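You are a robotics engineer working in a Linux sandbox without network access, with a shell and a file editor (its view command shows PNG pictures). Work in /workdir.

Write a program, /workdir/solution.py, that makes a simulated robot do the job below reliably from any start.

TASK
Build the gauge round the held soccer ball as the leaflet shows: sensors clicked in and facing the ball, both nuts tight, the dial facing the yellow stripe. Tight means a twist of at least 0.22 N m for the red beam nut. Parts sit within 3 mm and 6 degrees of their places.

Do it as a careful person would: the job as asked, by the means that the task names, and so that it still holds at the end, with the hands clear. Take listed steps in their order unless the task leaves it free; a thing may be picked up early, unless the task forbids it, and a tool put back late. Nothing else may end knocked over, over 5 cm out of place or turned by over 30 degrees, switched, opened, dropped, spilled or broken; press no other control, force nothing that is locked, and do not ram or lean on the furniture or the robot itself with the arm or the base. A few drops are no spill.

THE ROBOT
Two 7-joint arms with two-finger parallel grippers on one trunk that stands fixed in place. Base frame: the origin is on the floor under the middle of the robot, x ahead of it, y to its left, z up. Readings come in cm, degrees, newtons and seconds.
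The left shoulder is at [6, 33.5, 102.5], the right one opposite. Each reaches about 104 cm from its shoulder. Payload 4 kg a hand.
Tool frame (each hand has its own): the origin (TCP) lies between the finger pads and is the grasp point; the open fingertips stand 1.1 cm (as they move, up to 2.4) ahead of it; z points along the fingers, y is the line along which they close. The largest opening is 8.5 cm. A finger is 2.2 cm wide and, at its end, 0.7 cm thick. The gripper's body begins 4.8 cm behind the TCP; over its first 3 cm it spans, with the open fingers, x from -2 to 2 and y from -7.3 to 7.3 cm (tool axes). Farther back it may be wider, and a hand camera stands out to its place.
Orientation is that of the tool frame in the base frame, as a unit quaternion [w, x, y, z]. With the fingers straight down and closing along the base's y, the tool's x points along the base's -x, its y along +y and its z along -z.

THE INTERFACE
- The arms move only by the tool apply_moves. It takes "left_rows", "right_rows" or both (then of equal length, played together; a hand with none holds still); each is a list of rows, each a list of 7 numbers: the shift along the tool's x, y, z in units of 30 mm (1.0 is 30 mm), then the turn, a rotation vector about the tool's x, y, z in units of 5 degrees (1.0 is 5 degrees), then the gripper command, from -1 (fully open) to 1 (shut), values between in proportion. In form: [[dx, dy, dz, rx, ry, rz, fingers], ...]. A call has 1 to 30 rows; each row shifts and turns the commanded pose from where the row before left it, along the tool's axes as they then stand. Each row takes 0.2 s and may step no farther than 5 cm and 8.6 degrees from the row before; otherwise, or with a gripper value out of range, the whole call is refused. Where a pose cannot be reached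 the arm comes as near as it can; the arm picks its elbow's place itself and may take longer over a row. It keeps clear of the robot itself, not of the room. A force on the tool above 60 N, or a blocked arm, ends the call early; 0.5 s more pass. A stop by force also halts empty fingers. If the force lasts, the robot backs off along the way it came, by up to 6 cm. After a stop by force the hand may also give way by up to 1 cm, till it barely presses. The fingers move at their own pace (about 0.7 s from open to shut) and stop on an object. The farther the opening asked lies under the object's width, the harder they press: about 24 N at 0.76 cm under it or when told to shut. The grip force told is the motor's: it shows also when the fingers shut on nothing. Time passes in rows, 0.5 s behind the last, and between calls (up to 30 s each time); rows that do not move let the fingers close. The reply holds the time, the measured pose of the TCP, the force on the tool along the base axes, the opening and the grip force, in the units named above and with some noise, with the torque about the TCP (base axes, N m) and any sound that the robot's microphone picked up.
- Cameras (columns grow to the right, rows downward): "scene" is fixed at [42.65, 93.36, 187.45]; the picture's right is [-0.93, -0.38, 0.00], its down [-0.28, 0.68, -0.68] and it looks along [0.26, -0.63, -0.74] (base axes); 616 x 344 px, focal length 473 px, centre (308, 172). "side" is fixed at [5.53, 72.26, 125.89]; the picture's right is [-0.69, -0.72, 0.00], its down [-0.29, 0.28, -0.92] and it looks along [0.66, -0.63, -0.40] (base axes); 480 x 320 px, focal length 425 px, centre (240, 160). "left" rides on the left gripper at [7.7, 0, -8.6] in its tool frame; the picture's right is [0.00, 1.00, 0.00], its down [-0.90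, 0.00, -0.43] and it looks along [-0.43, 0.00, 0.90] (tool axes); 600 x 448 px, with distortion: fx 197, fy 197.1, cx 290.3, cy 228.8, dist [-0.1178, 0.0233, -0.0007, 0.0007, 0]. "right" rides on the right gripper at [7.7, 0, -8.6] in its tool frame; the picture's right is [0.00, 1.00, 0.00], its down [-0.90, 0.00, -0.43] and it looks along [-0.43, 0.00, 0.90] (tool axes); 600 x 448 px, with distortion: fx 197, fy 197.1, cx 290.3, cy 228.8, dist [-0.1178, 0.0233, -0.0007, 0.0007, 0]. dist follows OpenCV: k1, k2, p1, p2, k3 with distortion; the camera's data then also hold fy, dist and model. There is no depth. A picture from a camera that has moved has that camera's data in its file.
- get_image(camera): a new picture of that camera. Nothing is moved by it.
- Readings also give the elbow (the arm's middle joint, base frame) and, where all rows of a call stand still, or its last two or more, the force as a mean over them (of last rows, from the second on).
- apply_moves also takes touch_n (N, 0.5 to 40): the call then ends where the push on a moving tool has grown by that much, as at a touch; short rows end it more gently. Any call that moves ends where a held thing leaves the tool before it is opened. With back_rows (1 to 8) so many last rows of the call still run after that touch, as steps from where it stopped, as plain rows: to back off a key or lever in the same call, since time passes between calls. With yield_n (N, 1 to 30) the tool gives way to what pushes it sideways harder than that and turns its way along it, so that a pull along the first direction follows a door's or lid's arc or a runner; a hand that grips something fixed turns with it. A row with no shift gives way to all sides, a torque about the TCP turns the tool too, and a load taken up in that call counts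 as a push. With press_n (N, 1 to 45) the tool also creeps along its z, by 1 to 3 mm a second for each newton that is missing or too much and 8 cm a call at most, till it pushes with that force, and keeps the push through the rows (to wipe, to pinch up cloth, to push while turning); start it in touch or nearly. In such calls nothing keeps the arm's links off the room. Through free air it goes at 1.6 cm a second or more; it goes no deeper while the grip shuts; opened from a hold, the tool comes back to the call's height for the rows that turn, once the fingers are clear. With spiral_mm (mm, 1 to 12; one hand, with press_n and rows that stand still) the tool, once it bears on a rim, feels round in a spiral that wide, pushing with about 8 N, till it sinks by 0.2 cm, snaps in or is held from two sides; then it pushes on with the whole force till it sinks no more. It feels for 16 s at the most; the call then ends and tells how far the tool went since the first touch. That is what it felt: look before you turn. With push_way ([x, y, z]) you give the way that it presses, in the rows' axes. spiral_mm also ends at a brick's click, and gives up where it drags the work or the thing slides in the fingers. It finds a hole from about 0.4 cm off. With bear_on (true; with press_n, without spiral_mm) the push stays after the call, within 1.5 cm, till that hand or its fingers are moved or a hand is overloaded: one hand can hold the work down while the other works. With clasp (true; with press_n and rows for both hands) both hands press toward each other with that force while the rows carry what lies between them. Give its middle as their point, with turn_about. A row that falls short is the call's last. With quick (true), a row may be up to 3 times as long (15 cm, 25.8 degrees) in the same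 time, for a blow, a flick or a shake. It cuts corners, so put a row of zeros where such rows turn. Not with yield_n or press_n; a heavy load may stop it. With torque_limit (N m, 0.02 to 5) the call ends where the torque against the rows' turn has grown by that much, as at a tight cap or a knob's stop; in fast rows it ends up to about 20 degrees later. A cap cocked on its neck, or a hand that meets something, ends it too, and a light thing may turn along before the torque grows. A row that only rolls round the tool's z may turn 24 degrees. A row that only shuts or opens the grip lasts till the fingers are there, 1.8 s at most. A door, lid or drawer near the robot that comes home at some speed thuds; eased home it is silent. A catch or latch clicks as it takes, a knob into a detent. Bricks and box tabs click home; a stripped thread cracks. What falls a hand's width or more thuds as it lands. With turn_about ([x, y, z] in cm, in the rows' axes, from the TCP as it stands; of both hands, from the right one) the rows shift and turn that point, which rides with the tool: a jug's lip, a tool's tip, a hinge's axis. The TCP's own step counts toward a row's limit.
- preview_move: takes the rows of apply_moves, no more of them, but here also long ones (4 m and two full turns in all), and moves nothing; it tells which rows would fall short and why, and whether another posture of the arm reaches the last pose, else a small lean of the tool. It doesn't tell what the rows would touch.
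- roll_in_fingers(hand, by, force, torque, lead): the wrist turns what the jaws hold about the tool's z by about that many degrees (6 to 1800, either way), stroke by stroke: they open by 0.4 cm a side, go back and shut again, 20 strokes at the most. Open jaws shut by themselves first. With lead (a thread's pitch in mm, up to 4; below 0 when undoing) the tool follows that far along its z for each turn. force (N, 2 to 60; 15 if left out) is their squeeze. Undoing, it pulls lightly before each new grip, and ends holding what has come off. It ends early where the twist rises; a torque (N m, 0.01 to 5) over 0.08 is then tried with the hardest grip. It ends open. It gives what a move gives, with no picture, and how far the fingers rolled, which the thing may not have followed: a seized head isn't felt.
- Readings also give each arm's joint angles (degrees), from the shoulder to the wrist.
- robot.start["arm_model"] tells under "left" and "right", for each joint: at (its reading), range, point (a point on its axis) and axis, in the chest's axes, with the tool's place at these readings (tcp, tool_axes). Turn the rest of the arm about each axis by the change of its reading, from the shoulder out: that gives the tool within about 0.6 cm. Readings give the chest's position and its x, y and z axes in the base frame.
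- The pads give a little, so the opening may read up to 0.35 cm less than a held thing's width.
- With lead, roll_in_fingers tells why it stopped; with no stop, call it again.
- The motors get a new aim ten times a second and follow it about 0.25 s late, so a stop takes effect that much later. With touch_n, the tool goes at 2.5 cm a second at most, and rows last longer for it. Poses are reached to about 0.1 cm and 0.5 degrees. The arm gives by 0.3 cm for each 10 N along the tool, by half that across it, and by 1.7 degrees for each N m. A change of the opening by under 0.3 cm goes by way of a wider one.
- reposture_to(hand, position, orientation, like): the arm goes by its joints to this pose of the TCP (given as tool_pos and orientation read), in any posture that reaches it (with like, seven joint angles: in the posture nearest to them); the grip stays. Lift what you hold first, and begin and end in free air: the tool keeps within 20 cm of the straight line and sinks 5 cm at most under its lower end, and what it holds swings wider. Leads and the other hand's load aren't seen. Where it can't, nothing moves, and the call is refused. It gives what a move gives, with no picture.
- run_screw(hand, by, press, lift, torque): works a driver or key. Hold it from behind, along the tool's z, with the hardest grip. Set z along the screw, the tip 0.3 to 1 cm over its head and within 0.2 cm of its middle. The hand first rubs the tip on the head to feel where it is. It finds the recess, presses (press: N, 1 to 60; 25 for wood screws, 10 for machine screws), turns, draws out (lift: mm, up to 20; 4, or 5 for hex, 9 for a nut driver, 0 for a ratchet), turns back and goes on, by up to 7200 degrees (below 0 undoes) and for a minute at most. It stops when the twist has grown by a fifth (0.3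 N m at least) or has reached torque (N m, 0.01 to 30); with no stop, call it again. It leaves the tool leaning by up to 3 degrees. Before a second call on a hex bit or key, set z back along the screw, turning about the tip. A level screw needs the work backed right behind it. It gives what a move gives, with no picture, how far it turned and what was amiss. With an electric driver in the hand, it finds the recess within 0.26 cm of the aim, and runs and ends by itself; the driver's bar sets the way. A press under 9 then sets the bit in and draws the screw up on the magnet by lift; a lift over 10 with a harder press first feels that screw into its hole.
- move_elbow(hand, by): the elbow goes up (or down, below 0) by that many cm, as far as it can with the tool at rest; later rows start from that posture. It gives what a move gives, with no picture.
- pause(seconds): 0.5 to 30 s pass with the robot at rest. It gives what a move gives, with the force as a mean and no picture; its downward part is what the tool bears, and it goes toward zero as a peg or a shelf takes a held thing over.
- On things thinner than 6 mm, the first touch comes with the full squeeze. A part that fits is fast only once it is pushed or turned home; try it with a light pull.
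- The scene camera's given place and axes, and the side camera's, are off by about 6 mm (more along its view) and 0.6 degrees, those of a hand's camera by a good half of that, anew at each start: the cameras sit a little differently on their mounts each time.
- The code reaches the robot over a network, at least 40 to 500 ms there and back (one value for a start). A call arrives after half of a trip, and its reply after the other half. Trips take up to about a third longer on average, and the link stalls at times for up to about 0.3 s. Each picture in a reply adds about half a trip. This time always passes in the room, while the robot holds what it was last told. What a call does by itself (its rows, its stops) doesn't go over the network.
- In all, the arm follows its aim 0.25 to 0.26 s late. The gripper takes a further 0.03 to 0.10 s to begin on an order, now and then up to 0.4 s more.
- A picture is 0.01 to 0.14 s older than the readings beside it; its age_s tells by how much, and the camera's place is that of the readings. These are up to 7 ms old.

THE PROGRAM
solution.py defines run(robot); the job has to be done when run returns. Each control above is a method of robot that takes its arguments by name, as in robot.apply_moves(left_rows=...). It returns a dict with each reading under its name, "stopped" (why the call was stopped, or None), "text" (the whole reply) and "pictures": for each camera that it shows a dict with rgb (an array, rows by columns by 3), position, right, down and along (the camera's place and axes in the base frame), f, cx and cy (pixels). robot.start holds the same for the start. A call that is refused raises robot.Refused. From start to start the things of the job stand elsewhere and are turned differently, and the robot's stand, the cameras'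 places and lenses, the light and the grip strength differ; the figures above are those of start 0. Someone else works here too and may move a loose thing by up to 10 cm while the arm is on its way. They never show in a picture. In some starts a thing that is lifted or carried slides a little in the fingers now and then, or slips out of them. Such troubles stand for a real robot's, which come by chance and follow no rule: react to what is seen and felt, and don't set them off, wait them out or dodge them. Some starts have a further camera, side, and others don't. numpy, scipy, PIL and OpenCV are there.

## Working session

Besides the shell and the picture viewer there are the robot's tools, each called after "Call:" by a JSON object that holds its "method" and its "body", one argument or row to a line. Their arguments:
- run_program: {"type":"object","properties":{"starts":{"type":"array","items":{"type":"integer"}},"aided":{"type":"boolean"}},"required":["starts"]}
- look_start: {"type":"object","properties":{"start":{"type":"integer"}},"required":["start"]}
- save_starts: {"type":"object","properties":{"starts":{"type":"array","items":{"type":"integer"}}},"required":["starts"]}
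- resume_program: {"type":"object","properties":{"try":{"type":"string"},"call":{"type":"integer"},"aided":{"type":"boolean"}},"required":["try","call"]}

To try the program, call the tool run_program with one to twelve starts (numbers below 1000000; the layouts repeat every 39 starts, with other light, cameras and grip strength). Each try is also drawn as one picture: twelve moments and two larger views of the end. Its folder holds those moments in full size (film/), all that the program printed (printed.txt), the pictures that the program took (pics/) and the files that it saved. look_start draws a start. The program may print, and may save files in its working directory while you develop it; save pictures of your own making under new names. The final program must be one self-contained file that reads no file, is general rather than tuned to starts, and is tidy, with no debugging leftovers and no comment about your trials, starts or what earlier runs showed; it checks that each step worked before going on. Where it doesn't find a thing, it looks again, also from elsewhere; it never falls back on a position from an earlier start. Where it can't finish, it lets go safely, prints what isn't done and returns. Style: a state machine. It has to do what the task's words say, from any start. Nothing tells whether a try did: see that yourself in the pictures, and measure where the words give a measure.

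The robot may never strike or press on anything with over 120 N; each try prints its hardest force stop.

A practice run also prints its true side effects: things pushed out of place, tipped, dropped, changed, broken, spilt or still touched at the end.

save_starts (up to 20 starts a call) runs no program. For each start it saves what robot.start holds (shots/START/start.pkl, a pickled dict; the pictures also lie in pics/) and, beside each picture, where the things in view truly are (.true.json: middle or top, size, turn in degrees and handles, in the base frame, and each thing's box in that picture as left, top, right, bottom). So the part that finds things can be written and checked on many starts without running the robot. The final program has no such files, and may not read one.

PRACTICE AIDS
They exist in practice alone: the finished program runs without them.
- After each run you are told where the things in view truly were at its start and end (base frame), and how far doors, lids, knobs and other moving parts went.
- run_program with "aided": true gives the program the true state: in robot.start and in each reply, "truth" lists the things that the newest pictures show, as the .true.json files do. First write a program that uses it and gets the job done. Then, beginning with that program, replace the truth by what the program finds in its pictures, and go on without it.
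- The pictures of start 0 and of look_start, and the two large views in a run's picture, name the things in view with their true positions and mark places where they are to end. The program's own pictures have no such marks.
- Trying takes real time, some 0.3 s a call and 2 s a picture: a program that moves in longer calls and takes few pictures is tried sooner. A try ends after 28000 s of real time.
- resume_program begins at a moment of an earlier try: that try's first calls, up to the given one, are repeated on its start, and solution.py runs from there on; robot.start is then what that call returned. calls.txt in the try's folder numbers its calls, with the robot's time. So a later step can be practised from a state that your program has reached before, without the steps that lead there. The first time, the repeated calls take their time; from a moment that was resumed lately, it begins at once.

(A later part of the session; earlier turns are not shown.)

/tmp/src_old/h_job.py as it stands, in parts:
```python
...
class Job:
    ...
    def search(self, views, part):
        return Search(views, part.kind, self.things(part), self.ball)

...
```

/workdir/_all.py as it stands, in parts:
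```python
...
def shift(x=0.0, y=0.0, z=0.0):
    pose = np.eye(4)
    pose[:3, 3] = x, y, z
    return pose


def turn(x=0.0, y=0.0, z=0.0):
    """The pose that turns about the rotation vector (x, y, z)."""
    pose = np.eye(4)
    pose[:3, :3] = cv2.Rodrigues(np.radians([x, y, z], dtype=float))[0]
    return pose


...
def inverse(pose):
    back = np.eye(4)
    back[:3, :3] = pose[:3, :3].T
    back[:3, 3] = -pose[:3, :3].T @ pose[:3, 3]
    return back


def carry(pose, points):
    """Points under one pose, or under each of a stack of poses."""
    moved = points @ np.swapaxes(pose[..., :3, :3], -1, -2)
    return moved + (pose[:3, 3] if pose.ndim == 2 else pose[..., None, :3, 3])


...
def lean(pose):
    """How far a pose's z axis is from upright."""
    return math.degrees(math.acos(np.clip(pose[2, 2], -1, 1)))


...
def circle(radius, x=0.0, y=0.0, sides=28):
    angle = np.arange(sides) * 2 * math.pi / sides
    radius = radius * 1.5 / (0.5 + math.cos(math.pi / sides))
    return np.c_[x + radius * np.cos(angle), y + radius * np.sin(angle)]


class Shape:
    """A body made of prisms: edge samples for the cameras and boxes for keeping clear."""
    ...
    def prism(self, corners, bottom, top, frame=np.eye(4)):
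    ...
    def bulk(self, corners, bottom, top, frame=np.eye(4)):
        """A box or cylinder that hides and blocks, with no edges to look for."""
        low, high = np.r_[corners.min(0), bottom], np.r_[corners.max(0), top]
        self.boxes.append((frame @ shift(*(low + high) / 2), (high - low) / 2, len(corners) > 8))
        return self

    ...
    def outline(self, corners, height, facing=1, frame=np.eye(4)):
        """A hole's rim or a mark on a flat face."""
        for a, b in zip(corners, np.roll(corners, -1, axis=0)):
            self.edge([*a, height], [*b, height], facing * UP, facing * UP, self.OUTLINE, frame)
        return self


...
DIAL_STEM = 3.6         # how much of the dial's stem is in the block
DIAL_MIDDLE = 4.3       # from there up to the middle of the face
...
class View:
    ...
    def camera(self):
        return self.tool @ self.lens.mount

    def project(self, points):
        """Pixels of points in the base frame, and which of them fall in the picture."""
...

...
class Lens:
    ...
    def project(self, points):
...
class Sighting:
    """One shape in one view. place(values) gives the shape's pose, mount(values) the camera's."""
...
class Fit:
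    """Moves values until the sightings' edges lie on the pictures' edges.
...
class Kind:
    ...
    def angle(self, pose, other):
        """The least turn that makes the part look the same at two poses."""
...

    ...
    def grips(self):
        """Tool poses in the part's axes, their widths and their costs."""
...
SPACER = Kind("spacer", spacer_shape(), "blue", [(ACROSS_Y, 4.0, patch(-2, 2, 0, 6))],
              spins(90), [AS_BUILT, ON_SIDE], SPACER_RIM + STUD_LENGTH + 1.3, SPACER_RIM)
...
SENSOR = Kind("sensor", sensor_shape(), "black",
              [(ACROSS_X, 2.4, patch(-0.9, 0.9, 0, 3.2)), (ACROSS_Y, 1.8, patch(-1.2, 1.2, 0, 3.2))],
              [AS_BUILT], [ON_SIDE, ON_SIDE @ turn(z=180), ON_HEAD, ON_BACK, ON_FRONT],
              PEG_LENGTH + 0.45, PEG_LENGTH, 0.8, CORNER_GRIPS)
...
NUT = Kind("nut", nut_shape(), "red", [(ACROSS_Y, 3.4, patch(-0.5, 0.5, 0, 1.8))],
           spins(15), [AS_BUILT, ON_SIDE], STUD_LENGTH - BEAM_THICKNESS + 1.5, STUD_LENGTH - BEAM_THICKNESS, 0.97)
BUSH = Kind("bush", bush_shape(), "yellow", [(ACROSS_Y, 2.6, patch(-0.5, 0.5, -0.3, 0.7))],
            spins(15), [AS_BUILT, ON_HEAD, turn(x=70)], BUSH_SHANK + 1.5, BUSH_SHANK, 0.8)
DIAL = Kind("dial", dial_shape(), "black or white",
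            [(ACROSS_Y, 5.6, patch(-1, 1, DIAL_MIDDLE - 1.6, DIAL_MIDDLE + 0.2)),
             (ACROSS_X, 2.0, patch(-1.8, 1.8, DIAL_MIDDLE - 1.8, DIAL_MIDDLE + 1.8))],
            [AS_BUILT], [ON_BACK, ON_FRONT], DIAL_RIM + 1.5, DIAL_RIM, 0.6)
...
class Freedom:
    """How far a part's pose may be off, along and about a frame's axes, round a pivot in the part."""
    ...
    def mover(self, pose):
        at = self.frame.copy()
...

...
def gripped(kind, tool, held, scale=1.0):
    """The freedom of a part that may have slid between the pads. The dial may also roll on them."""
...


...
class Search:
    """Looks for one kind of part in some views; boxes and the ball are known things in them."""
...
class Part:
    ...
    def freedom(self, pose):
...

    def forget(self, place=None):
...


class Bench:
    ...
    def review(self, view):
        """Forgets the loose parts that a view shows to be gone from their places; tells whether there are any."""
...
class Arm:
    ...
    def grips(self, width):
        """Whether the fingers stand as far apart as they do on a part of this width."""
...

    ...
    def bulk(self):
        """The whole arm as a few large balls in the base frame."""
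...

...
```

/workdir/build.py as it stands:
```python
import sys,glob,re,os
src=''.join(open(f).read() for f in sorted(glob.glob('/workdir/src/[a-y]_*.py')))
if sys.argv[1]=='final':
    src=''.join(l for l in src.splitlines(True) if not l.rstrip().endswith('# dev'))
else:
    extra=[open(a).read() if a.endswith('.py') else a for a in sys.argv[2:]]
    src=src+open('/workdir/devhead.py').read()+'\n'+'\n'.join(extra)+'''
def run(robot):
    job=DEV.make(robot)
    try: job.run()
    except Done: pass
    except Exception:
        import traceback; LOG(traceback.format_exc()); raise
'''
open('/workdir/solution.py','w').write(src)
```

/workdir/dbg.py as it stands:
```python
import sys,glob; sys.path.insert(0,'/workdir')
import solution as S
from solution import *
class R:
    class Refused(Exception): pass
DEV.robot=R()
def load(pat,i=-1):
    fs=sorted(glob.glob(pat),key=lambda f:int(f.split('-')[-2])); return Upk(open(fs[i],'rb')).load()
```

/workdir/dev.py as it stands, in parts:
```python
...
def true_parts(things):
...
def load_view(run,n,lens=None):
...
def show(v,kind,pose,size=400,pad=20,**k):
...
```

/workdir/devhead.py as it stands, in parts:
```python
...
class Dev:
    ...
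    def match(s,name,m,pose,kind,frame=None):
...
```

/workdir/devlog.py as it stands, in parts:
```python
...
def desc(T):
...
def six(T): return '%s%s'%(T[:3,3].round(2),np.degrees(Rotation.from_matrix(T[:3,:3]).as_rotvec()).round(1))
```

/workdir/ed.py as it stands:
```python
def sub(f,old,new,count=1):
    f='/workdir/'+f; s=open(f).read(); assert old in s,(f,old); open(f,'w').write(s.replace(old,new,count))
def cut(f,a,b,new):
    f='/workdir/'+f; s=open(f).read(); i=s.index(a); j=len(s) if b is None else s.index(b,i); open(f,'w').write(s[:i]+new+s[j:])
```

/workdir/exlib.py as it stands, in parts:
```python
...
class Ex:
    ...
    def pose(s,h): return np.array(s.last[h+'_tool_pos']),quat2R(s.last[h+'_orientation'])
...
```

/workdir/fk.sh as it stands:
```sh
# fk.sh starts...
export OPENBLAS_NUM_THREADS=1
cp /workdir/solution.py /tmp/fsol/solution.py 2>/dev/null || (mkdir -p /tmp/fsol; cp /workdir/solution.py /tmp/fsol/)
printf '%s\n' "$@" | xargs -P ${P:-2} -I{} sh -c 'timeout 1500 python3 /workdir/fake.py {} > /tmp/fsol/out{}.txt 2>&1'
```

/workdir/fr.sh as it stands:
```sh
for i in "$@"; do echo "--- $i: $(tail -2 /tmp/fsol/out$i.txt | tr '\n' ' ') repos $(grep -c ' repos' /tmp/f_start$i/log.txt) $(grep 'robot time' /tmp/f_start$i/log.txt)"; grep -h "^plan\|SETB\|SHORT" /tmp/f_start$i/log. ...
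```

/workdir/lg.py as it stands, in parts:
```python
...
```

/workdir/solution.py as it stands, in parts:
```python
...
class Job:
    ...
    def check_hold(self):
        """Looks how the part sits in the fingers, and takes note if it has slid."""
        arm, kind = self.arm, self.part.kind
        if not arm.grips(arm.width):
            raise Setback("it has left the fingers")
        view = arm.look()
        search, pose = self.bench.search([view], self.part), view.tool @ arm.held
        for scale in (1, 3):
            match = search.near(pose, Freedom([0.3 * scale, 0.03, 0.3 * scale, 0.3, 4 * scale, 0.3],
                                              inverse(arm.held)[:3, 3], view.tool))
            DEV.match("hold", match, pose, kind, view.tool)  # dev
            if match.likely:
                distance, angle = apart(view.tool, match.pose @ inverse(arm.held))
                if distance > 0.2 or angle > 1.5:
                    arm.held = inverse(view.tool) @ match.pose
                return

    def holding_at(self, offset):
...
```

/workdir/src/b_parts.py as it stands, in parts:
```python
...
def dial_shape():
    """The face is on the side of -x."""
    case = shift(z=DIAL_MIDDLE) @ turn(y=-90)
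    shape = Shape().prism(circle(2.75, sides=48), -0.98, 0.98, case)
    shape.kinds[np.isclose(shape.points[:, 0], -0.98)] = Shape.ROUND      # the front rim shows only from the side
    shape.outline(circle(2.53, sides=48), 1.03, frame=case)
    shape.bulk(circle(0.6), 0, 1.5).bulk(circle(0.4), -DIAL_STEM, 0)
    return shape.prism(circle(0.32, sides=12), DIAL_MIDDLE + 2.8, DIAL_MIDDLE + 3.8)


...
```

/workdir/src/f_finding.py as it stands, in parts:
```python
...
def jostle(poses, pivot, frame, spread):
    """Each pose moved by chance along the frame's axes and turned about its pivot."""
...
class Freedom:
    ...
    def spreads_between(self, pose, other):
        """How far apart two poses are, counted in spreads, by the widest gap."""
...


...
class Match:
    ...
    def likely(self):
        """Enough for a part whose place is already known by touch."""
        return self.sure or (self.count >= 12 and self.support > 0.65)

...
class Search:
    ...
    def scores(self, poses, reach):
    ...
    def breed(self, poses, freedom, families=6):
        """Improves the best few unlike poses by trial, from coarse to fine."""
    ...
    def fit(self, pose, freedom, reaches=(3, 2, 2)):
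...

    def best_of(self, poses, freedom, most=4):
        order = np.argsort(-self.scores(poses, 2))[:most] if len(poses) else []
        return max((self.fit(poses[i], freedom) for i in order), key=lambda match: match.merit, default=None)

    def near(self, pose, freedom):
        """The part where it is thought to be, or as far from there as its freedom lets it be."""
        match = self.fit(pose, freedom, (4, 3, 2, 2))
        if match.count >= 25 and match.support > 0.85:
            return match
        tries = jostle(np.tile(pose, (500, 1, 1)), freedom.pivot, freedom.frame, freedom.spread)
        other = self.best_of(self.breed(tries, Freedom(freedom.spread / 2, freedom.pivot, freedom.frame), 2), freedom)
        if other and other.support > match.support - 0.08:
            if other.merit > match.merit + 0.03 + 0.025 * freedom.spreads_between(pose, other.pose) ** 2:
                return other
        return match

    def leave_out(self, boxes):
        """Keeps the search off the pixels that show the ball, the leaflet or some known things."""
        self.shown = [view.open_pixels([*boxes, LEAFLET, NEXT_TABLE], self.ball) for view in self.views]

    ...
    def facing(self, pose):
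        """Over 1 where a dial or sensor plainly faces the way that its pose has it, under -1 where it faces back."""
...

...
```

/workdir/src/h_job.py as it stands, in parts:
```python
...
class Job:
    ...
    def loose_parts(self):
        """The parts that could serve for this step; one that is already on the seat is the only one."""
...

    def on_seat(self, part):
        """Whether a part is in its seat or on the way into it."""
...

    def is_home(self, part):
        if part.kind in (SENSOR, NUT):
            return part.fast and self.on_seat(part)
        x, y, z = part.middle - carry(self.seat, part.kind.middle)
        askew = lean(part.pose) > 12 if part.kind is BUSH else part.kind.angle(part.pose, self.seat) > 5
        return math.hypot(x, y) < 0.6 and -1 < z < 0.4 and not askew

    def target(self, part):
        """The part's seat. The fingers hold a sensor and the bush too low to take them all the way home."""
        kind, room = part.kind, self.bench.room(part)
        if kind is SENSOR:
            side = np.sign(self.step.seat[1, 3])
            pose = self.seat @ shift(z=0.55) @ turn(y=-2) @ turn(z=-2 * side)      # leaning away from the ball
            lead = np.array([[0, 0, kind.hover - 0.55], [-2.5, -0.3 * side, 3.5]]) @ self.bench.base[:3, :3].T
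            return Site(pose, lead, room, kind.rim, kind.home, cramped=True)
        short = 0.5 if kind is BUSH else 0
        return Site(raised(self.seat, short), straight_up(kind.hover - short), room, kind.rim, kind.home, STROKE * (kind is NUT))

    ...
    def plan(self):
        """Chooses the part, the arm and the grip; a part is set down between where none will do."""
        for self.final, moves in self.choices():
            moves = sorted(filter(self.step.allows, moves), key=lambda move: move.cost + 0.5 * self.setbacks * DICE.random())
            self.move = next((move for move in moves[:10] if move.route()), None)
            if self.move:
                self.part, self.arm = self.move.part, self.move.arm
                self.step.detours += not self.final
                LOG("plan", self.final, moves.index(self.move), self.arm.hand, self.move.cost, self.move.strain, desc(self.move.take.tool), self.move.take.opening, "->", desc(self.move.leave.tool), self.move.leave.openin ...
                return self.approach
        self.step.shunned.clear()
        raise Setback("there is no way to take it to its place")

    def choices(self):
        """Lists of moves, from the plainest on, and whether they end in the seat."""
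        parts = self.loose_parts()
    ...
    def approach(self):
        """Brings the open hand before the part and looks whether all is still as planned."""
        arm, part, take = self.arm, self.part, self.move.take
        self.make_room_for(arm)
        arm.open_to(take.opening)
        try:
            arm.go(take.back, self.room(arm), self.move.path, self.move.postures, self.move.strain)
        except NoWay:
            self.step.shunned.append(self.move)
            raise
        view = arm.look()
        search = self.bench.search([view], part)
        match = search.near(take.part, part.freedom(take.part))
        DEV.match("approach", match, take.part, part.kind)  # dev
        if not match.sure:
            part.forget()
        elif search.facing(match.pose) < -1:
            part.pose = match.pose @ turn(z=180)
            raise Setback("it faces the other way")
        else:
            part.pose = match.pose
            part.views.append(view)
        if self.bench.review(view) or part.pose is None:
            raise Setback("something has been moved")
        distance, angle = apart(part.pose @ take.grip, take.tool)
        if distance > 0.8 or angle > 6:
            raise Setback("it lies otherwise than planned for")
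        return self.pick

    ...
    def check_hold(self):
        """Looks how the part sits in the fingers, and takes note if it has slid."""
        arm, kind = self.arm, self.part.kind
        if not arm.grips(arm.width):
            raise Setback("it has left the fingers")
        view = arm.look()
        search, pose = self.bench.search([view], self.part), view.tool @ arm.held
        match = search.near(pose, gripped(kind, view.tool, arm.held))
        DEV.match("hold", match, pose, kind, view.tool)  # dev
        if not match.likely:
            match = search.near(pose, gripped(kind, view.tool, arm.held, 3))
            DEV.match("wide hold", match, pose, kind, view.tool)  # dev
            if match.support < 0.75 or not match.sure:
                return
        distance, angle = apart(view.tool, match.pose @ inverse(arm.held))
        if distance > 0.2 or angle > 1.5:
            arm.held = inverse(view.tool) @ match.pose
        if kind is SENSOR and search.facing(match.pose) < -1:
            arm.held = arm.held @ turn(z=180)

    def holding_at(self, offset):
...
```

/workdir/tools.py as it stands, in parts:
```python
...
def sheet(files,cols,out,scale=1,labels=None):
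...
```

```bash
cd /workdir; export OPENBLAS_NUM_THREADS=1; grep -h "found dial" runs/020_start*/log.txt runs/019_start*/log.txt | head -30; python3 lg.py 020_start15 538 541 all | grep match;  cat > e1.py <<'E'
from dev import *
# dimension fit of the dial on close views
def mk(r,x0,x1,rf,xf,kr,k0,k1):
    case = shift(z=DIAL_MIDDLE) @ turn(y=-90)
    s=Shape().prism(circle(r, sides=48), -x1, x0, case)
    s.kinds[np.isclose(s.points[:, 0], -x0)] = Shape.ROUND
    s.outline(circle(rf, sides=48), xf, frame=case)
    return s.prism(circle(kr, sides=12), DIAL_MIDDLE + k0, DIAL_MIDDLE + k1)
ims=[];labs=[]
for run,n in [('020_start8',599),('020_start8',603),('020_start8',610),('020_start14',489),('020_start14',491),('020_start9',587),('020_start15',539),('020_start15',542)]:
    try: v=load_view(run,n)
    except: continue
    t=v.d['truth']; t=t['things'] if isinstance(t,dict) else t
    x=[x for x in t if x['name']=='dial gauge'][0]; print(x)
    K,T=true_parts([x])[0]; px=v.project(carry(T,DIAL.shape.points))[0]; c=px.mean(0).astype(int); r=int(np.ptp(px,axis=0).max()*0.65)
    im=(255*(v.smooth/255)**0.55).astype(np.uint8)[max(c[1]-r,0):c[1]+r,max(c[0]-r,0):c[0]+r]
    ims.append(cv2.resize(im,(450,450),interpolation=cv2.INTER_CUBIC)); labs.append(f'{run} {n}')
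sheet(ims,4,'o1.png',labels=labs)
E
python3 e1.py
```

```text
  found dial [ 57.3 -54.9  80.5] lean 0 yaw 6 sup 0.87 n 252 sc 0.64 true [57.4, -54.9, 80.4] tilt 1
  found dial [ 57.1 -53.9  80.5] lean 0 yaw -3 sup 0.82 n 269 sc 0.60 true [57.3, -53.7, 80.4] tilt 1
  found dial [ 58.  -51.2  80.5] lean 0 yaw -0 sup 0.67 n 220 sc 0.60 true [58.0, -51.0, 80.4] tilt 1
  found dial [ 57.2 -55.4  80.5] lean 0 yaw -5 sup 0.77 n 236 sc 0.60 true [57.2, -55.4, 80.4] tilt 1
  found dial [ 56.7 -54.8  80.5] lean 0 yaw 2 sup 0.77 n 235 sc 0.61 true [56.7, -54.7, 80.4] tilt 1
  found dial [ 71.2  -9.5 106. ] lean 10 yaw -12 sup 0.23 n 60 sc 0.24 true [103.4, -9.6, 75.0] tilt 90
  found dial [103.4  -9.9  75. ] lean 90 yaw -95 sup 0.80 n 183 sc 0.61 true [103.4, -9.6, 75.0] tilt 90
  found dial [103.6 -10.   74.7] lean 93 yaw 171 sup 0.85 n 195 sc 0.62 true [103.4, -9.6, 75.0] tilt 90
  found dial [103.4  -9.9  75. ] lean 90 yaw -95 sup 0.80 n 183 sc 0.61 true [103.4, -9.6, 75.0] tilt 90
  found dial [ 58.2 -54.3  80.5] lean 0 yaw -5 sup 0.74 n 221 sc 0.64 true [58.3, -54.4, 80.4] tilt 1
  found dial [ 71.7  -9.7 107. ] lean 0 yaw -0 sup 0.00 n 0 sc 0.00 true [58.3, -54.4, 80.4] tilt 1
  found dial [ 58.1 -54.3  80.5] lean 0 yaw -6 sup 0.85 n 159 sc 0.65 true [58.3, -54.4, 80.4] tilt 1
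  found dial [ 58.  -54.3  80.4] lean 2 yaw -6 sup 0.88 n 165 sc 0.65 true [58.3, -54.4, 80.4] tilt 1
  found dial [ 58.1 -54.3  80.5] lean 0 yaw -6 sup 0.85 n 159 sc 0.65 true [58.3, -54.4, 80.4] tilt 1
  found dial [ 71.8  -9.9 107.1] lean 1 yaw 0 sup 0.20 n 52 sc 0.18 true [-21.2, -61.0, 1.0] tilt 90
  found dial [68.3 11.4 75. ] lean 90 yaw 34 sup 0.73 n 41 sc 0.55 true [-21.2, -61.0, 1.0] tilt 90
  found dial [68.9 11.7 73.9] lean 92 yaw 6 sup 1.00 n 3 sc 0.54 true [-21.2, -61.0, 1.0] tilt 90
  found dial [68.9 11.7 73.9] lean 92 yaw 6 sup 1.00 n 3 sc 0.54 true [-21.2, -61.0, 1.0] tilt 90
  found dial [ 70.4  -9.8 106.6] lean 4 yaw 6 sup 0.38 n 97 sc 0.20 true [-21.2, -61.0, 1.0] tilt 90
  found dial [69.8  7.7 75. ] lean 90 yaw -124 sup 0.51 n 52 sc 0.47 true [-21.2, -61.0, 1.0] tilt 90
  found dial [70.3  8.3 73.8] lean 100 yaw -32 sup 1.00 n 5 sc 0.46 true [-21.2, -61.0, 1.0] tilt 90
  found dial [70.3  8.3 73.8] lean 100 yaw -32 sup 1.00 n 5 sc 0.46 true [-21.2, -61.0, 1.0] tilt 90
  found dial [ 71.8  -9.9 107.1] lean 1 yaw 0 sup 0.20 n 52 sc 0.18 true [-21.2, -61.0, 1.0] tilt 90
  found dial [66.5  8.3 75. ] lean 90 yaw -36 sup 0.51 n 57 sc 0.47 true [-21.2, -61.0, 1.0] tilt 90
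  found dial [66.5  8.8 75.1] lean 85 yaw -59 sup 0.59 n 63 sc 0.44 true [-21.2, -61.0, 1.0] tilt 90
  found dial [66.5  8.3 75. ] lean 90 yaw -36 sup 0.51 n 57 sc 0.47 true [-21.2, -61.0, 1.0] tilt 90
  found dial [ 72.   -9.7 107.1] lean 3 yaw -1 sup 0.38 n 46 sc 0.18 true [-21.2, -61.0, 1.0] tilt 90
  found dial [58.4 40.8 81.7] lean 0 yaw 146 sup 0.13 n 17 sc 0.44 true [-21.2, -61.0, 1.0] tilt 90
  found dial [59.6 41.2 82. ] lean 18 yaw 141 sup 0.11 n 15 sc 0.51 true [-21.2, -61.0, 1.0] tilt 90
  found dial [58.4 40.8 81.7] lean 0 yaw 146 sup 0.13 n 17 sc 0.44 true [-21.2, -61.0, 1.0] tilt 90
 match approach [ 0.36 0.02 -0.02][ 0.1 0.1 -7.8] sup 0.56 n 45 sc 0.43 ERR [0.31 0.09 0.07] tilt 1/0
{'name': 'dial gauge', 'centre': [56.1, -48.7, 80.4], 'size': [5.6, 2.0, 11.7], 'yaw': -100.0, 'tilt': 1, 'foot_top_z': [74.5, 86.3]}
{'name': 'dial gauge', 'centre': [71.8, -9.8, 113.0], 'size': [5.6, 2.0, 11.7], 'yaw': -91.0, 'tilt': 1, 'foot_top_z': [107.1, 118.8]}
{'name': 'dial gauge', 'centre': [71.8, -9.8, 107.0], 'size': [5.6, 2.0, 11.7], 'yaw': -91.0, 'tilt': 0, 'foot_top_z': [101.1, 112.8]}
{'name': 'dial gauge', 'centre': [56.7, -54.7, 80.4], 'size': [5.6, 2.0, 11.7], 'yaw': -87.0, 'tilt': 1, 'foot_top_z': [74.5, 86.3]}
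{'name': 'dial gauge', 'centre': [56.7, -54.7, 80.4], 'size': [5.6, 2.0, 11.7], 'yaw': -87.0, 'tilt': 1, 'foot_top_z': [74.5, 86.3]}
{'name': 'dial gauge', 'centre': [71.7, -9.7, 107.0], 'size': [5.6, 2.0, 11.7], 'yaw': -90.0, 'tilt': 0, 'foot_top_z': [101.1, 112.8]}
{'name': 'dial gauge', 'centre': [58.3, -54.4, 80.4], 'size': [5.6, 2.0, 11.7], 'yaw': -95.0, 'tilt': 1, 'foot_top_z': [74.5, 86.3]}
```

View /workdir/o1.png

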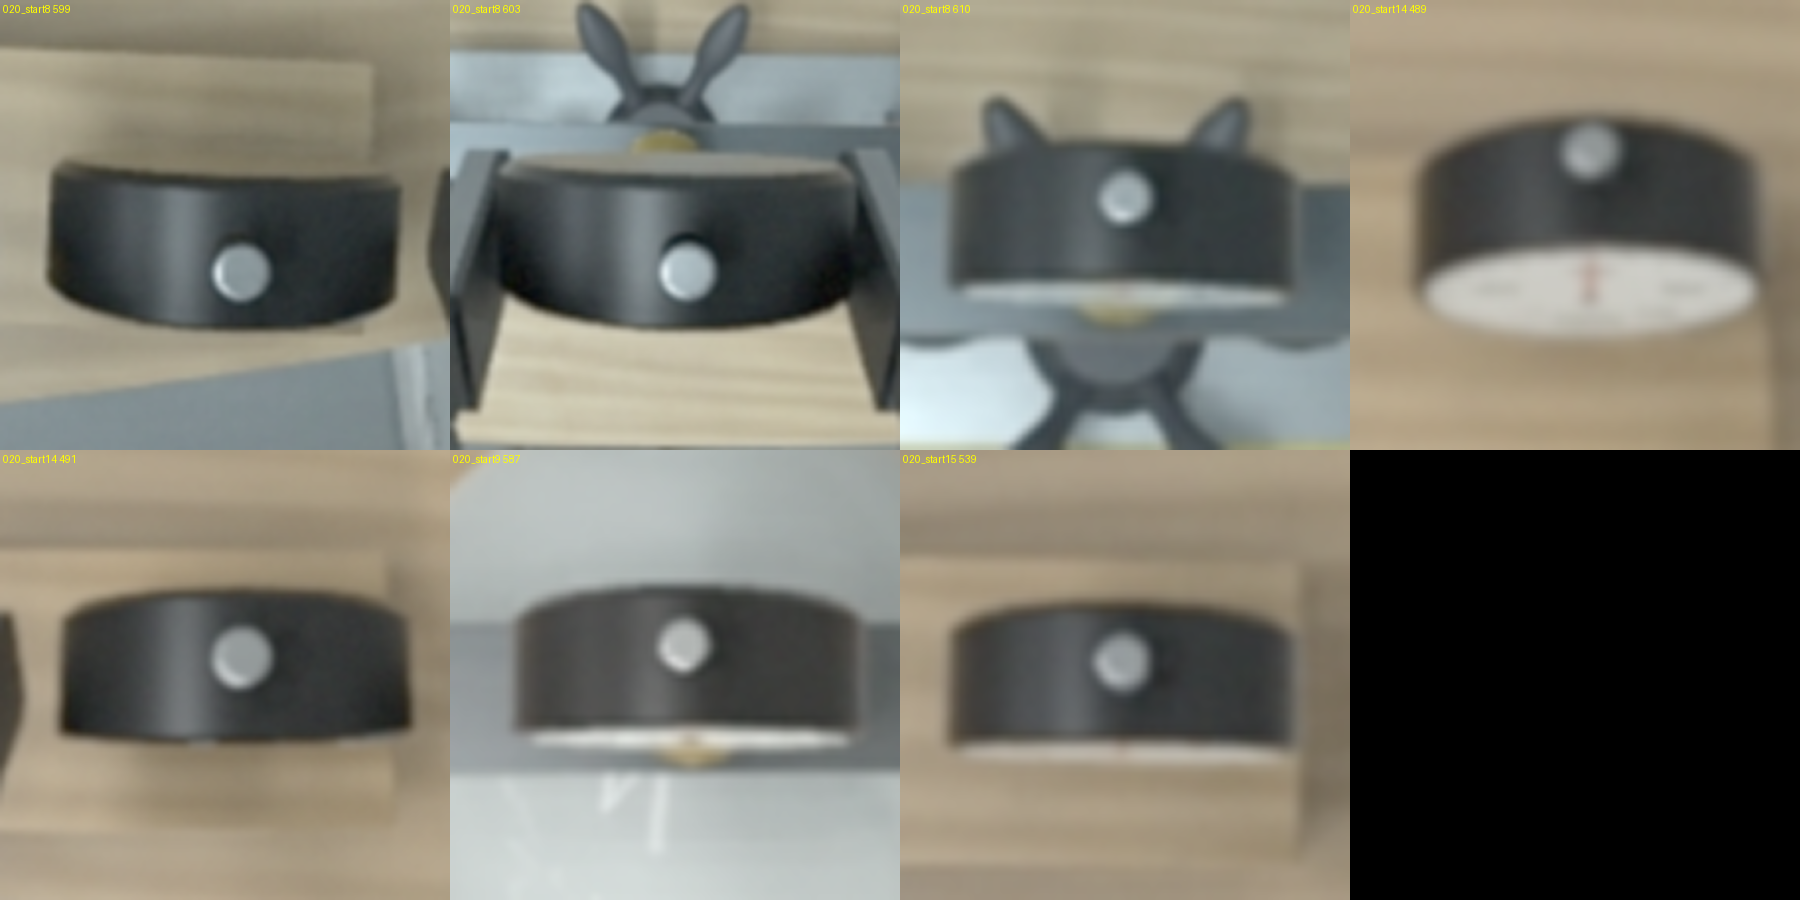

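```bash
cd /workdir; export OPENBLAS_NUM_THREADS=1; cat > t_dial.py <<'E'
from dev import *
import re
def mk(r=2.75,xb=0.98,xf=0.98,rf=2.53,ff=1.03,kr=0.32,k1=3.8,knob='top'):
    case = shift(z=DIAL_MIDDLE) @ turn(y=-90)
    s=Shape().prism(circle(r, sides=48), -xb, xf, case)
    s.kinds[np.isclose(s.points[:, 0], -xf)] = Shape.ROUND
    s.outline(circle(rf, sides=48), ff, frame=case)
    s.bulk(circle(0.6), 0, 1.5).bulk(circle(0.4), -DIAL_STEM, 0)
    if knob=='prism': return s.prism(circle(kr, sides=12), DIAL_MIDDLE + 2.8, DIAL_MIDDLE + k1)
    return s.bulk(circle(kr),DIAL_MIDDLE+2.8,DIAL_MIDDLE+k1).outline(circle(kr,sides=12),DIAL_MIDDLE+k1)
D=[]
for f in sorted(sum((glob.glob(f'runs/{r}_*/log.txt') for r in ('019','020')),[])):
    run=f[5:-8]
    for l in open(f):
        if l.startswith('=='): tag=l.split(' n ')[0][3:]
        m=re.match(r'\s+#(\d+) picture',l)
        if m and (tag in('dial/approach','dial/pick','dial/put','dial/inspect') or (tag=='/survey' and run.startswith('020') and int(m[1])>12)):
            v=load_view(run,int(m[1])); t=v.d['truth']; t=t['things'] if isinstance(t,dict) else t
            x=[x for x in t or [] if x['name']=='dial gauge' and x['tilt']<4]
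            if x:
                T=true_parts(x)[0][1]
                if np.linalg.norm(T[:3,3]-v.camera[:3,3])<30: D.append((tag,v,T))
print(len(D))
def ev(show=False,**k):
    DIAL.shape=mk(**k); o={}
    for tag,v,T in D:
        fr=Freedom([0.2,0.2,0.05,1,1,1.5],DIAL.middle); pl=fr.mover(T)
        f=Fit([Sighting(v,DIAL.shape,pl,None,None)],fr.spread,reaches=(3,2,2)); o.setdefault(tag,[]).append(f.support)
    if show: print(k,{t:(np.round(np.mean(x),2),np.round(min(x),2)) for t,x in o.items()})
    return np.mean([np.mean(x) for x in o.values()])
print(ev(True,knob='prism'),ev(True))
P=dict(r=2.75,xb=0.98,xf=0.98,rf=2.53,ff=1.03,kr=0.32,k1=3.8); best=ev(**P)
for rnd in range(2):
    for k in P:
        for d in (-0.1,-0.05,0.05,0.1):
            Q={**P,k:round(P[k]+d,2)}; e=ev(**Q)
            if e>best+0.002: best,P=e,Q
    print(best,P)
ev(True,**P)
E
python3 t_dial.py; grep -c . /tmp/mv[3-6].txt;  grep "NOWAY\|False" /tmp/mv[3-6].txt
```

```text
30
{'knob': 'prism'} {'dial/approach': (np.float64(0.73), np.float64(0.46)), 'dial/pick': (np.float64(0.68), np.float64(0.54)), 'dial/put': (np.float64(0.63), np.float64(0.45)), 'dial/inspect': (np.float64(0.79), np.float64(0.75)), '/survey': (np.float64(0.58), np.float64(0.37))}
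{} {'dial/approach': (np.float64(0.79), np.float64(0.73)), 'dial/pick': (np.float64(0.71), np.float64(0.58)), 'dial/put': (np.float64(0.7), np.float64(0.51)), 'dial/inspect': (np.float64(0.82), np.float64(0.8)), '/survey': (np.float64(0.6), np.float64(0.34))}
0.6826324338331696 0.7222221759040451
0.7259817285601494 {'r': 2.75, 'xb': 0.98, 'xf': 0.98, 'rf': 2.53, 'ff': 1.03, 'kr': 0.32, 'k1': 3.85}
0.7259817285601494 {'r': 2.75, 'xb': 0.98, 'xf': 0.98, 'rf': 2.53, 'ff': 1.03, 'kr': 0.32, 'k1': 3.85}
{'r': 2.75, 'xb': 0.98, 'xf': 0.98, 'rf': 2.53, 'ff': 1.03, 'kr': 0.32, 'k1': 3.85} {'dial/approach': (np.float64(0.79), np.float64(0.73)), 'dial/pick': (np.float64(0.71), np.float64(0.61)), 'dial/put': (np.float64(0.69), np.float64(0.51)), 'dial/inspect': (np.float64(0.83), np.float64(0.8)), '/survey': (np.float64(0.61), np.float64(0.36))}
/tmp/mv3.txt:40
/tmp/mv4.txt:35
```

```bash
cd /workdir; export OPENBLAS_NUM_THREADS=1; cat > e1.py <<'E'
from ed import *
sub('src/b_parts.py','''    return shape.prism(circle(0.32, sides=12), DIAL_MIDDLE + 2.8, DIAL_MIDDLE + 3.8)
''','''    knob = circle(0.32, sides=12)
    return shape.bulk(knob, DIAL_MIDDLE + 2.8, DIAL_MIDDLE + 3.85).outline(knob, DIAL_MIDDLE + 3.85)
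''')
cut('src/f_finding.py','        if match.count >= 25 and match.support > 0.85:','    def leave_out','''        if match.count < 25 or match.support < 0.85:
            tries = jostle(np.tile(pose, (500, 1, 1)), freedom.pivot, freedom.frame, freedom.spread)
            other = self.best_of(self.breed(tries, Freedom(freedom.spread / 2, freedom.pivot, freedom.frame), 2), freedom)
            if other and other.support > match.support - 0.08:
                doubt = 0.03 + 0.025 * min(freedom.spreads_between(pose, other.pose), 3) ** 2
                match = other if other.merit > match.merit + doubt else match
        return self.fit(match.pose @ turn(z=180), freedom) if self.facing(match.pose) < -1 else match

''')
sub('src/h_job.py','''        if kind is SENSOR and search.facing(match.pose) < -1:
            arm.held = arm.held @ turn(z=180)
''','')
cut('src/h_job.py','''        if not match.sure:
            part.forget()
        elif search.facing''','        if self.bench.review(view)','''        if match.likely:
            part.pose = match.pose
            part.views.append(view)
        else:
            part.forget()
''')
sub('src/h_job.py','''        search = self.bench.search([view], part)
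        match = search.near(take.part, part.freedom(take.part))
''','''        match = self.bench.search([view], part).near(take.part, part.freedom(take.part))
''')
cut('src/h_job.py','        if part.kind in (SENSOR, NUT):\n            return part.fast','    def target(','''        kind, (x, y, z) = part.kind, part.middle - carry(self.seat, part.kind.middle)
        if kind in (SENSOR, NUT):
            return part.fast and self.on_seat(part) and kind.angle(part.pose, self.seat) < 30
        askew = lean(part.pose) > 12 if kind is BUSH else kind.angle(part.pose, self.seat) > 5
        return math.hypot(x, y) < 0.6 and -1 < z < 0.4 and not askew

''')
sub('src/h_job.py','''        self.step.shunned.clear()
''','''        self.step.shunned.clear()
        if self.setbacks % 2:
            for part in self.loose_parts():
                part.forget()
''')
sub('src/f_finding.py','"""Enough for a part whose place is already known by touch."""','"""Enough for a part that is where it was thought to be."""')
E
python3 e1.py; python3 t_hold2.py dial,spacer,sensor 019 020; python3 build.py dev; free -m; cat > e2.py <<'E'
from dbg import *
for p in DIAL.grips[0][:0]: pass
j=load('runs/020_start15/st_546-*plan.pkl'); j.plan(); m=j.move; print(j.final,m.cost,desc(m.take.tool),desc(m.leave.tool))
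j=load('runs/020_start14/st_48[0-9]-*plan.pkl'); j.plan(); m=j.move; print(j.step.name,j.final,m.cost,desc(m.take.tool),desc(m.leave.tool))
j=load('runs/020_start13/st_179-*plan.pkl'); j.plan(); m=j.move; print(j.step.name,j.final,m.cost,desc(m.take.tool),desc(m.leave.tool))
E
python3 e2.py;  grep -c . /tmp/mv[3-6].txt;  grep "NOWAY\|False" /tmp/mv[3-6].txt
```

```text
019_start0 610 dial [ 0.11  0.   -0.06] prior [ 0.21 -0.01  0.07] tilt 1 0.8 sup 0.98 n 51 sc 0.32 True
019_start6 281 sensor [-0.02 -0.09  0.35] prior [ 0.11 -0.1   0.03] tilt 1 2.1 sup 0.90 n 61 sc 0.73 True
020_start12 520 dial [ 0.04 -0.25 -0.13] prior [ 0.1  -0.25  0.06] tilt 2 0.9 sup 0.80 n 47 sc 0.36 True
020_start14 495 dial [-0.13 -0.2   0.19] prior [-0.   -0.22  0.15] tilt 3 2.2 sup 0.82 n 46 sc 0.56 True
020_start15 92 spacer [ 0.43  0.08 -0.29] prior [-0.24  0.13  0.42] tilt 3 12.8 sup 0.86 n 89 sc 0.67 True
020_start8 603 dial [-0.07  0.01 -0.16] prior [-0.15  0.02 -0.03] tilt 1 1.2 sup 0.93 n 52 sc 0.47 True
020_start9 580 dial [-0.08 -0.19  0.04] prior [ 0.02 -0.23  0.12] tilt 2 1.5 sup 0.80 n 47 sc 0.36 True
spacer 36 [[0.17, 0.23, 0.53], [0.3, 1.31, 9.84]]
sensor 17 [[0.21, 0.32, 0.37], [0.69, 1.64, 1.7]]
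dial 5 [[0.21, 0.3, 0.31], [0.5, 0.94, 1.07]]
               total        used        free      shared  buff/cache   available
Mem:            3987         503        3190          13         525        3484
Swap:              0           0           0
True 4.039427131138007 p[ 57.8 -54.3  82.2] yaw-6 pitch40 camup p[ 71.3  -9.7 108.7] yaw-0 pitch40 camup
dial True 3.997323162969547 p[ 56.4 -54.8  82.2] yaw2 pitch40 camup p[ 71.5  -9.9 108.7] yaw-0 pitch40 camup
left carrier False 9.124004444232849 p[ 76.6 -60.6  76.3] yaw-16 pitch30 camdown p[ 58.1 -26.4  76.3] yaw30 pitch30 camdown
/tmp/mv3.txt:40
/tmp/mv4.txt:40
/tmp/mv5.txt:4
```

```bash
cd /workdir; export OPENBLAS_NUM_THREADS=1; cat > e1.py <<'E'
from dev import *
v=load_view('020_start15',92); pose=pickle.load(open('runs/020_start15/m0092.pkl','rb'))['prior']; K=SPACER
S=Search([v],K,[],np.array([71.8,-9.8,90.1])); fr=gripped(K,v.tool,inverse(v.tool)@pose)
ims=[show(v,K,pose)]; labs=['prior']
ms=[S.fit(pose,fr,(4,3,2,2)),S.fit(pose,fr,(8,6,4,3,2,2))]+[S.near(pose,fr) for _ in range(4)]
for m in ms:
    print(six(inverse(v.tool)@m.pose@inverse(pose)@v.tool),m.support,m.score,fr.spreads_between(pose,m.pose)); ims.append(show(v,K,m.pose)); labs.append('%.2f'%m.support)
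sheet(ims[:4]+ims[-2:],3,'o1.png',labels=labs[:4]+labs[-2:])
E
python3 e1.py
```

```text
[ 0.19 -0.01 -0.08][0.  1.3 0. ] 0.6837606837606838 0.27084555044928765 0.46402014114647727
[-0.45 -0.01  0.44][ 0.  -1.9  0. ] 0.6491228070175439 0.43522385270383285 1.115722558390786
[-0.43 -0.01  0.27][-0.5  2.6  0.2] 0.9134615384615384 0.5527149910728136 1.086277339916819
[-0.43  0.02  0.26][0.3 2.8 0.2] 0.8932038834951457 0.5558066846181949 1.0643783909380744
[-0.43 -0.01  0.26][-0.3  2.7 -0.1] 0.883495145631068 0.5547484339525303 1.063320164840249
[-0.43  0.    0.27][-0.1  2.7 -0.1] 0.941747572815534 0.559078749269247 1.0869653954359393
```

View /workdir/o1.png

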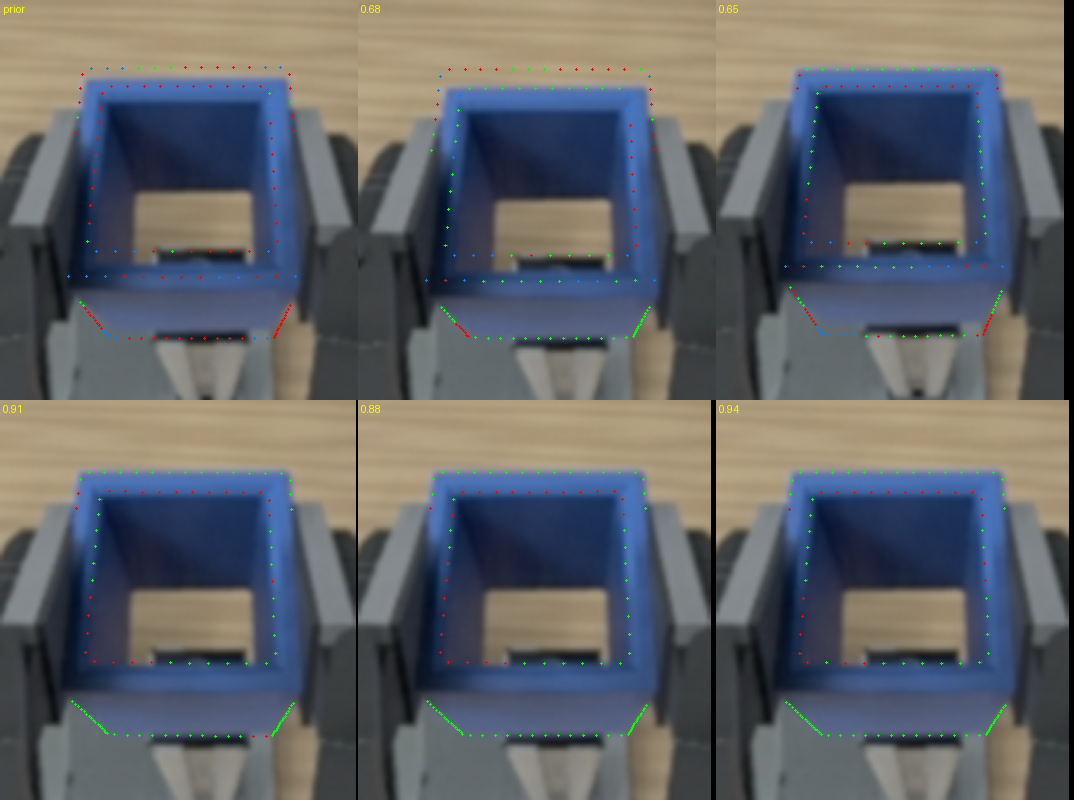

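```bash
cd /workdir; export OPENBLAS_NUM_THREADS=1; cat > e1.py <<'E'
from ed import *
cut('src/f_finding.py','    def best_of(self','    def leave_out','''    def near(self, pose, freedom):
        """The part where it is thought to be, or as far from there as its freedom lets it be."""
        def worth(match):
            return match.merit - 0.025 * min(freedom.spreads_between(pose, match.pose), 3) ** 2

        match = self.fit(pose, freedom, (4, 3, 2, 2))
        if match.count < 25 or match.support < 0.85:
            tries = jostle(np.tile(pose, (500, 1, 1)), freedom.pivot, freedom.frame, freedom.spread)
            bred = self.breed(tries, Freedom(freedom.spread / 2, freedom.pivot, freedom.frame), 2)
            others = [self.fit(other, freedom) for other in (*bred, *tries[np.argsort(-self.scores(tries, 3))[:4]])]
            match = max([match] + [other for other in others if other.support > match.support - 0.08
                                   and worth(other) > worth(match) + 0.03], key=worth)
        return self.fit(match.pose @ turn(z=180), freedom) if self.facing(match.pose) < -1 else match

''')
E
python3 e1.py; grep -n best_of src/*.py; for i in 1 2 3 4; do python3 t_hold2.py spacer 020 | tail -2; done; python3 t_hold2.py dial,carrier,sensor,bush,nut,post,beam 019 020; python3 build.py dev; sh fk.sh 16 17
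```

```text
spacer 18 [[0.17, 0.24, 0.27], [0.31, 0.55, 0.8]]
spacer 18 [[0.17, 0.24, 0.27], [0.31, 0.55, 0.8]]
spacer 18 [[0.17, 0.24, 0.27], [0.31, 0.55, 0.8]]
spacer 18 [[0.17, 0.24, 0.27], [0.31, 0.55, 0.8]]
019_start0 159 carrier [0.05 0.03 0.1 ] prior [0.16 0.05 0.01] tilt 0 3.0 sup 0.71 n 87 sc 0.63 True
019_start0 610 dial [ 0.11  0.   -0.06] prior [ 0.21 -0.01  0.07] tilt 1 0.8 sup 0.98 n 51 sc 0.32 True
019_start3 61 post [0.06 0.08 0.42] prior [0.12 0.1  0.41] tilt 0 0.4 sup 0.97 n 69 sc 0.00 True
019_start3 83 post [0.1  0.08 0.46] prior [0.14 0.08 0.44] tilt 0 0.2 sup 0.97 n 69 sc 0.00 True
019_start4 71 post [-0.14 -0.14 -0.31] prior [-0.11 -0.11 -0.31] tilt 0 0.2 sup 0.99 n 75 sc 0.00 True
019_start6 281 sensor [-0.02 -0.09  0.35] prior [ 0.11 -0.1   0.03] tilt 1 2.1 sup 0.90 n 61 sc 0.73 True
019_start6 826 nut [ 0.11 -0.05  0.01] prior [ 0.05 -0.1  -0.03] tilt 1 4.0 sup 0.85 n 39 sc 0.71 True
020_start10 74 post [-0.03  0.06 -0.41] prior [-0.02  0.08 -0.24] tilt 0 0.8 sup 0.91 n 79 sc 0.33 True
020_start11 69 post [-0.2  -0.07  0.29] prior [-0.18 -0.09  0.25] tilt 1 1.0 sup 0.96 n 73 sc 0.00 True
020_start11 193 carrier [-0.1  -0.04  0.01] prior [-0.06 -0.16 -0.04] tilt 0 4.9 sup 0.82 n 96 sc 0.55 True
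020_start12 520 dial [ 0.04 -0.25 -0.13] prior [ 0.1  -0.25  0.06] tilt 2 0.9 sup 0.80 n 47 sc 0.36 True
020_start14 495 dial [-0.13 -0.2   0.19] prior [-0.   -0.22  0.15] tilt 3 2.2 sup 0.82 n 46 sc 0.56 True
020_start8 603 dial [-0.07  0.01 -0.16] prior [-0.15  0.02 -0.03] tilt 1 1.2 sup 0.93 n 52 sc 0.47 True
020_start9 48 post [-0.12 -0.22  0.59] prior [-0.65 -0.19  0.57] tilt 1 1.0 sup 0.97 n 69 sc 0.33 True
020_start9 580 dial [-0.08 -0.19  0.04] prior [ 0.02 -0.23  0.12] tilt 2 1.5 sup 0.80 n 47 sc 0.36 True
post 32 [[0.24, 0.41, 0.64], [0.61, 0.86, 1.21]]
carrier 54 [[0.12, 0.19, 0.27], [0.62, 1.16, 4.93]]
sensor 17 [[0.21, 0.32, 0.37], [0.69, 1.64, 1.89]]
beam 8 [[0.18, 0.25, 0.32], [0.27, 0.45, 0.73]]
nut 22 [[0.15, 0.19, 0.24], [0.5, 1.64, 2.96]]
bush 7 [[0.21, 0.26, 0.27], [1.26, 1.66, 1.86]]
dial 5 [[0.21, 0.3, 0.31], [0.5, 0.94, 1.07]]
```

```bash
cd /workdir; sh fr.sh 16 17; grep -c "swung off" /tmp/f_start16/log.txt; grep "NOWAY\|False" /tmp/mv[3-6].txt; grep -c . /tmp/mv[56].txt; pkill -f t_mv.py; sleep 1; pkill -f t_mv.py; free -m
```

```text
--- 16: The gauge is built.  repos 26 robot time 609.22 cpu 110.42
plan False 0 right 8.43 0.11 p[ 70.5 -52.   77.2] yaw-70 pitch20 camup 6.20 -> p[ 57.1 -20.6  77.2] yaw60 pitch20 camup 6.20
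plan True 0 right 4.83 1.40 p[ 57.1 -20.6  76.5] yaw60 pitch60 camup 6.20 -> p[ 71.8 -27.7  88.7] yaw90 pitch60 camup 6.20
plan False 0 right 6.27 0.20 p[ 67.  -38.   77.2] yaw68 pitch30 camup 6.20 -> p[62.  16.8 77.2] yaw90 pitch30 camup 6.20
plan True 0 left 2.71 0.01 p[62.  18.1 76.8] yaw-90 pitch60 camup 6.20 -> p[71.8  8.3 89. ] yaw-90 pitch60 camup 6.20
--- 17: left spacer: the right arm finds no way to its next place The gauge is built.  repos 45 robot time 695.10 cpu 141.27
SETBACK the right arm finds no way to its next place
plan True 0 right 4.41 0.32 p[ 81.6 -35.3  79. ] yaw57 pitch70 camup 5.80 -> p[71.1  7.7 85.2] yaw-0 pitch70 camup 5.80
SETBACK the right arm finds no way to its next place
plan False 0 right 5.42 0.16 p[ 81.8 -35.   79.3] yaw57 pitch40 camup 5.80 -> p[61.6  2.  79.3] yaw0 pitch40 camup 5.80
plan True 0 left 2.68 0.05 p[62.   2.6 79.2] yaw-90 pitch60 camup 5.80 -> p[71.8  8.3 85.4] yaw-90 pitch60 camup 5.80
plan False 0 right 8.45 0.15 p[ 66.9 -47.2  77.4] yaw-85 pitch0 camdown 6.20 -> p[ 57.3 -20.2  77.4] yaw60 pitch0 camdown 6.20
plan True 0 right 4.84 1.41 p[ 57.1 -20.6  76.5] yaw60 pitch60 camup 6.20 -> p[ 71.8 -27.7  88.7] yaw90 pitch60 camup 6.20
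plan False 0 right 6.18 0.17 p[ 67.3 -36.6  77.2] yaw98 pitch20 camup 6.20 -> p[62.  16.9 77.2] yaw90 pitch20 camup 6.20
plan True 0 left 2.71 0.01 p[62.  18.1 76.8] yaw-90 pitch60 camup 6.20 -> p[71.8  8.3 89. ] yaw-90 pitch60 camup 6.20
26
/tmp/mv5.txt:nut 26 [ 59. -30.] [ 64.9 -37.9] yaw -92 False right cost 10.2 w 3.4 20s
/tmp/mv5.txt:nut 35 [ 61. -31.] [ 62.8 -38.7] yaw -100 False right cost 10.0 w 3.4 20s
/tmp/mv6.txt:bush 19 [59. -1.] [62.5 -9.1] yaw -118 NOWAY 29s
/tmp/mv6.txt:bush 10 [58. -4.] [ 62.  -12.8] yaw -64 NOWAY 34s
/tmp/mv5.txt:30
/tmp/mv6.txt:25
               total        used        free      shared  buff/cache   available
Mem:            3987         356        2687          13        1183        3630
Swap:              0           0           0
```

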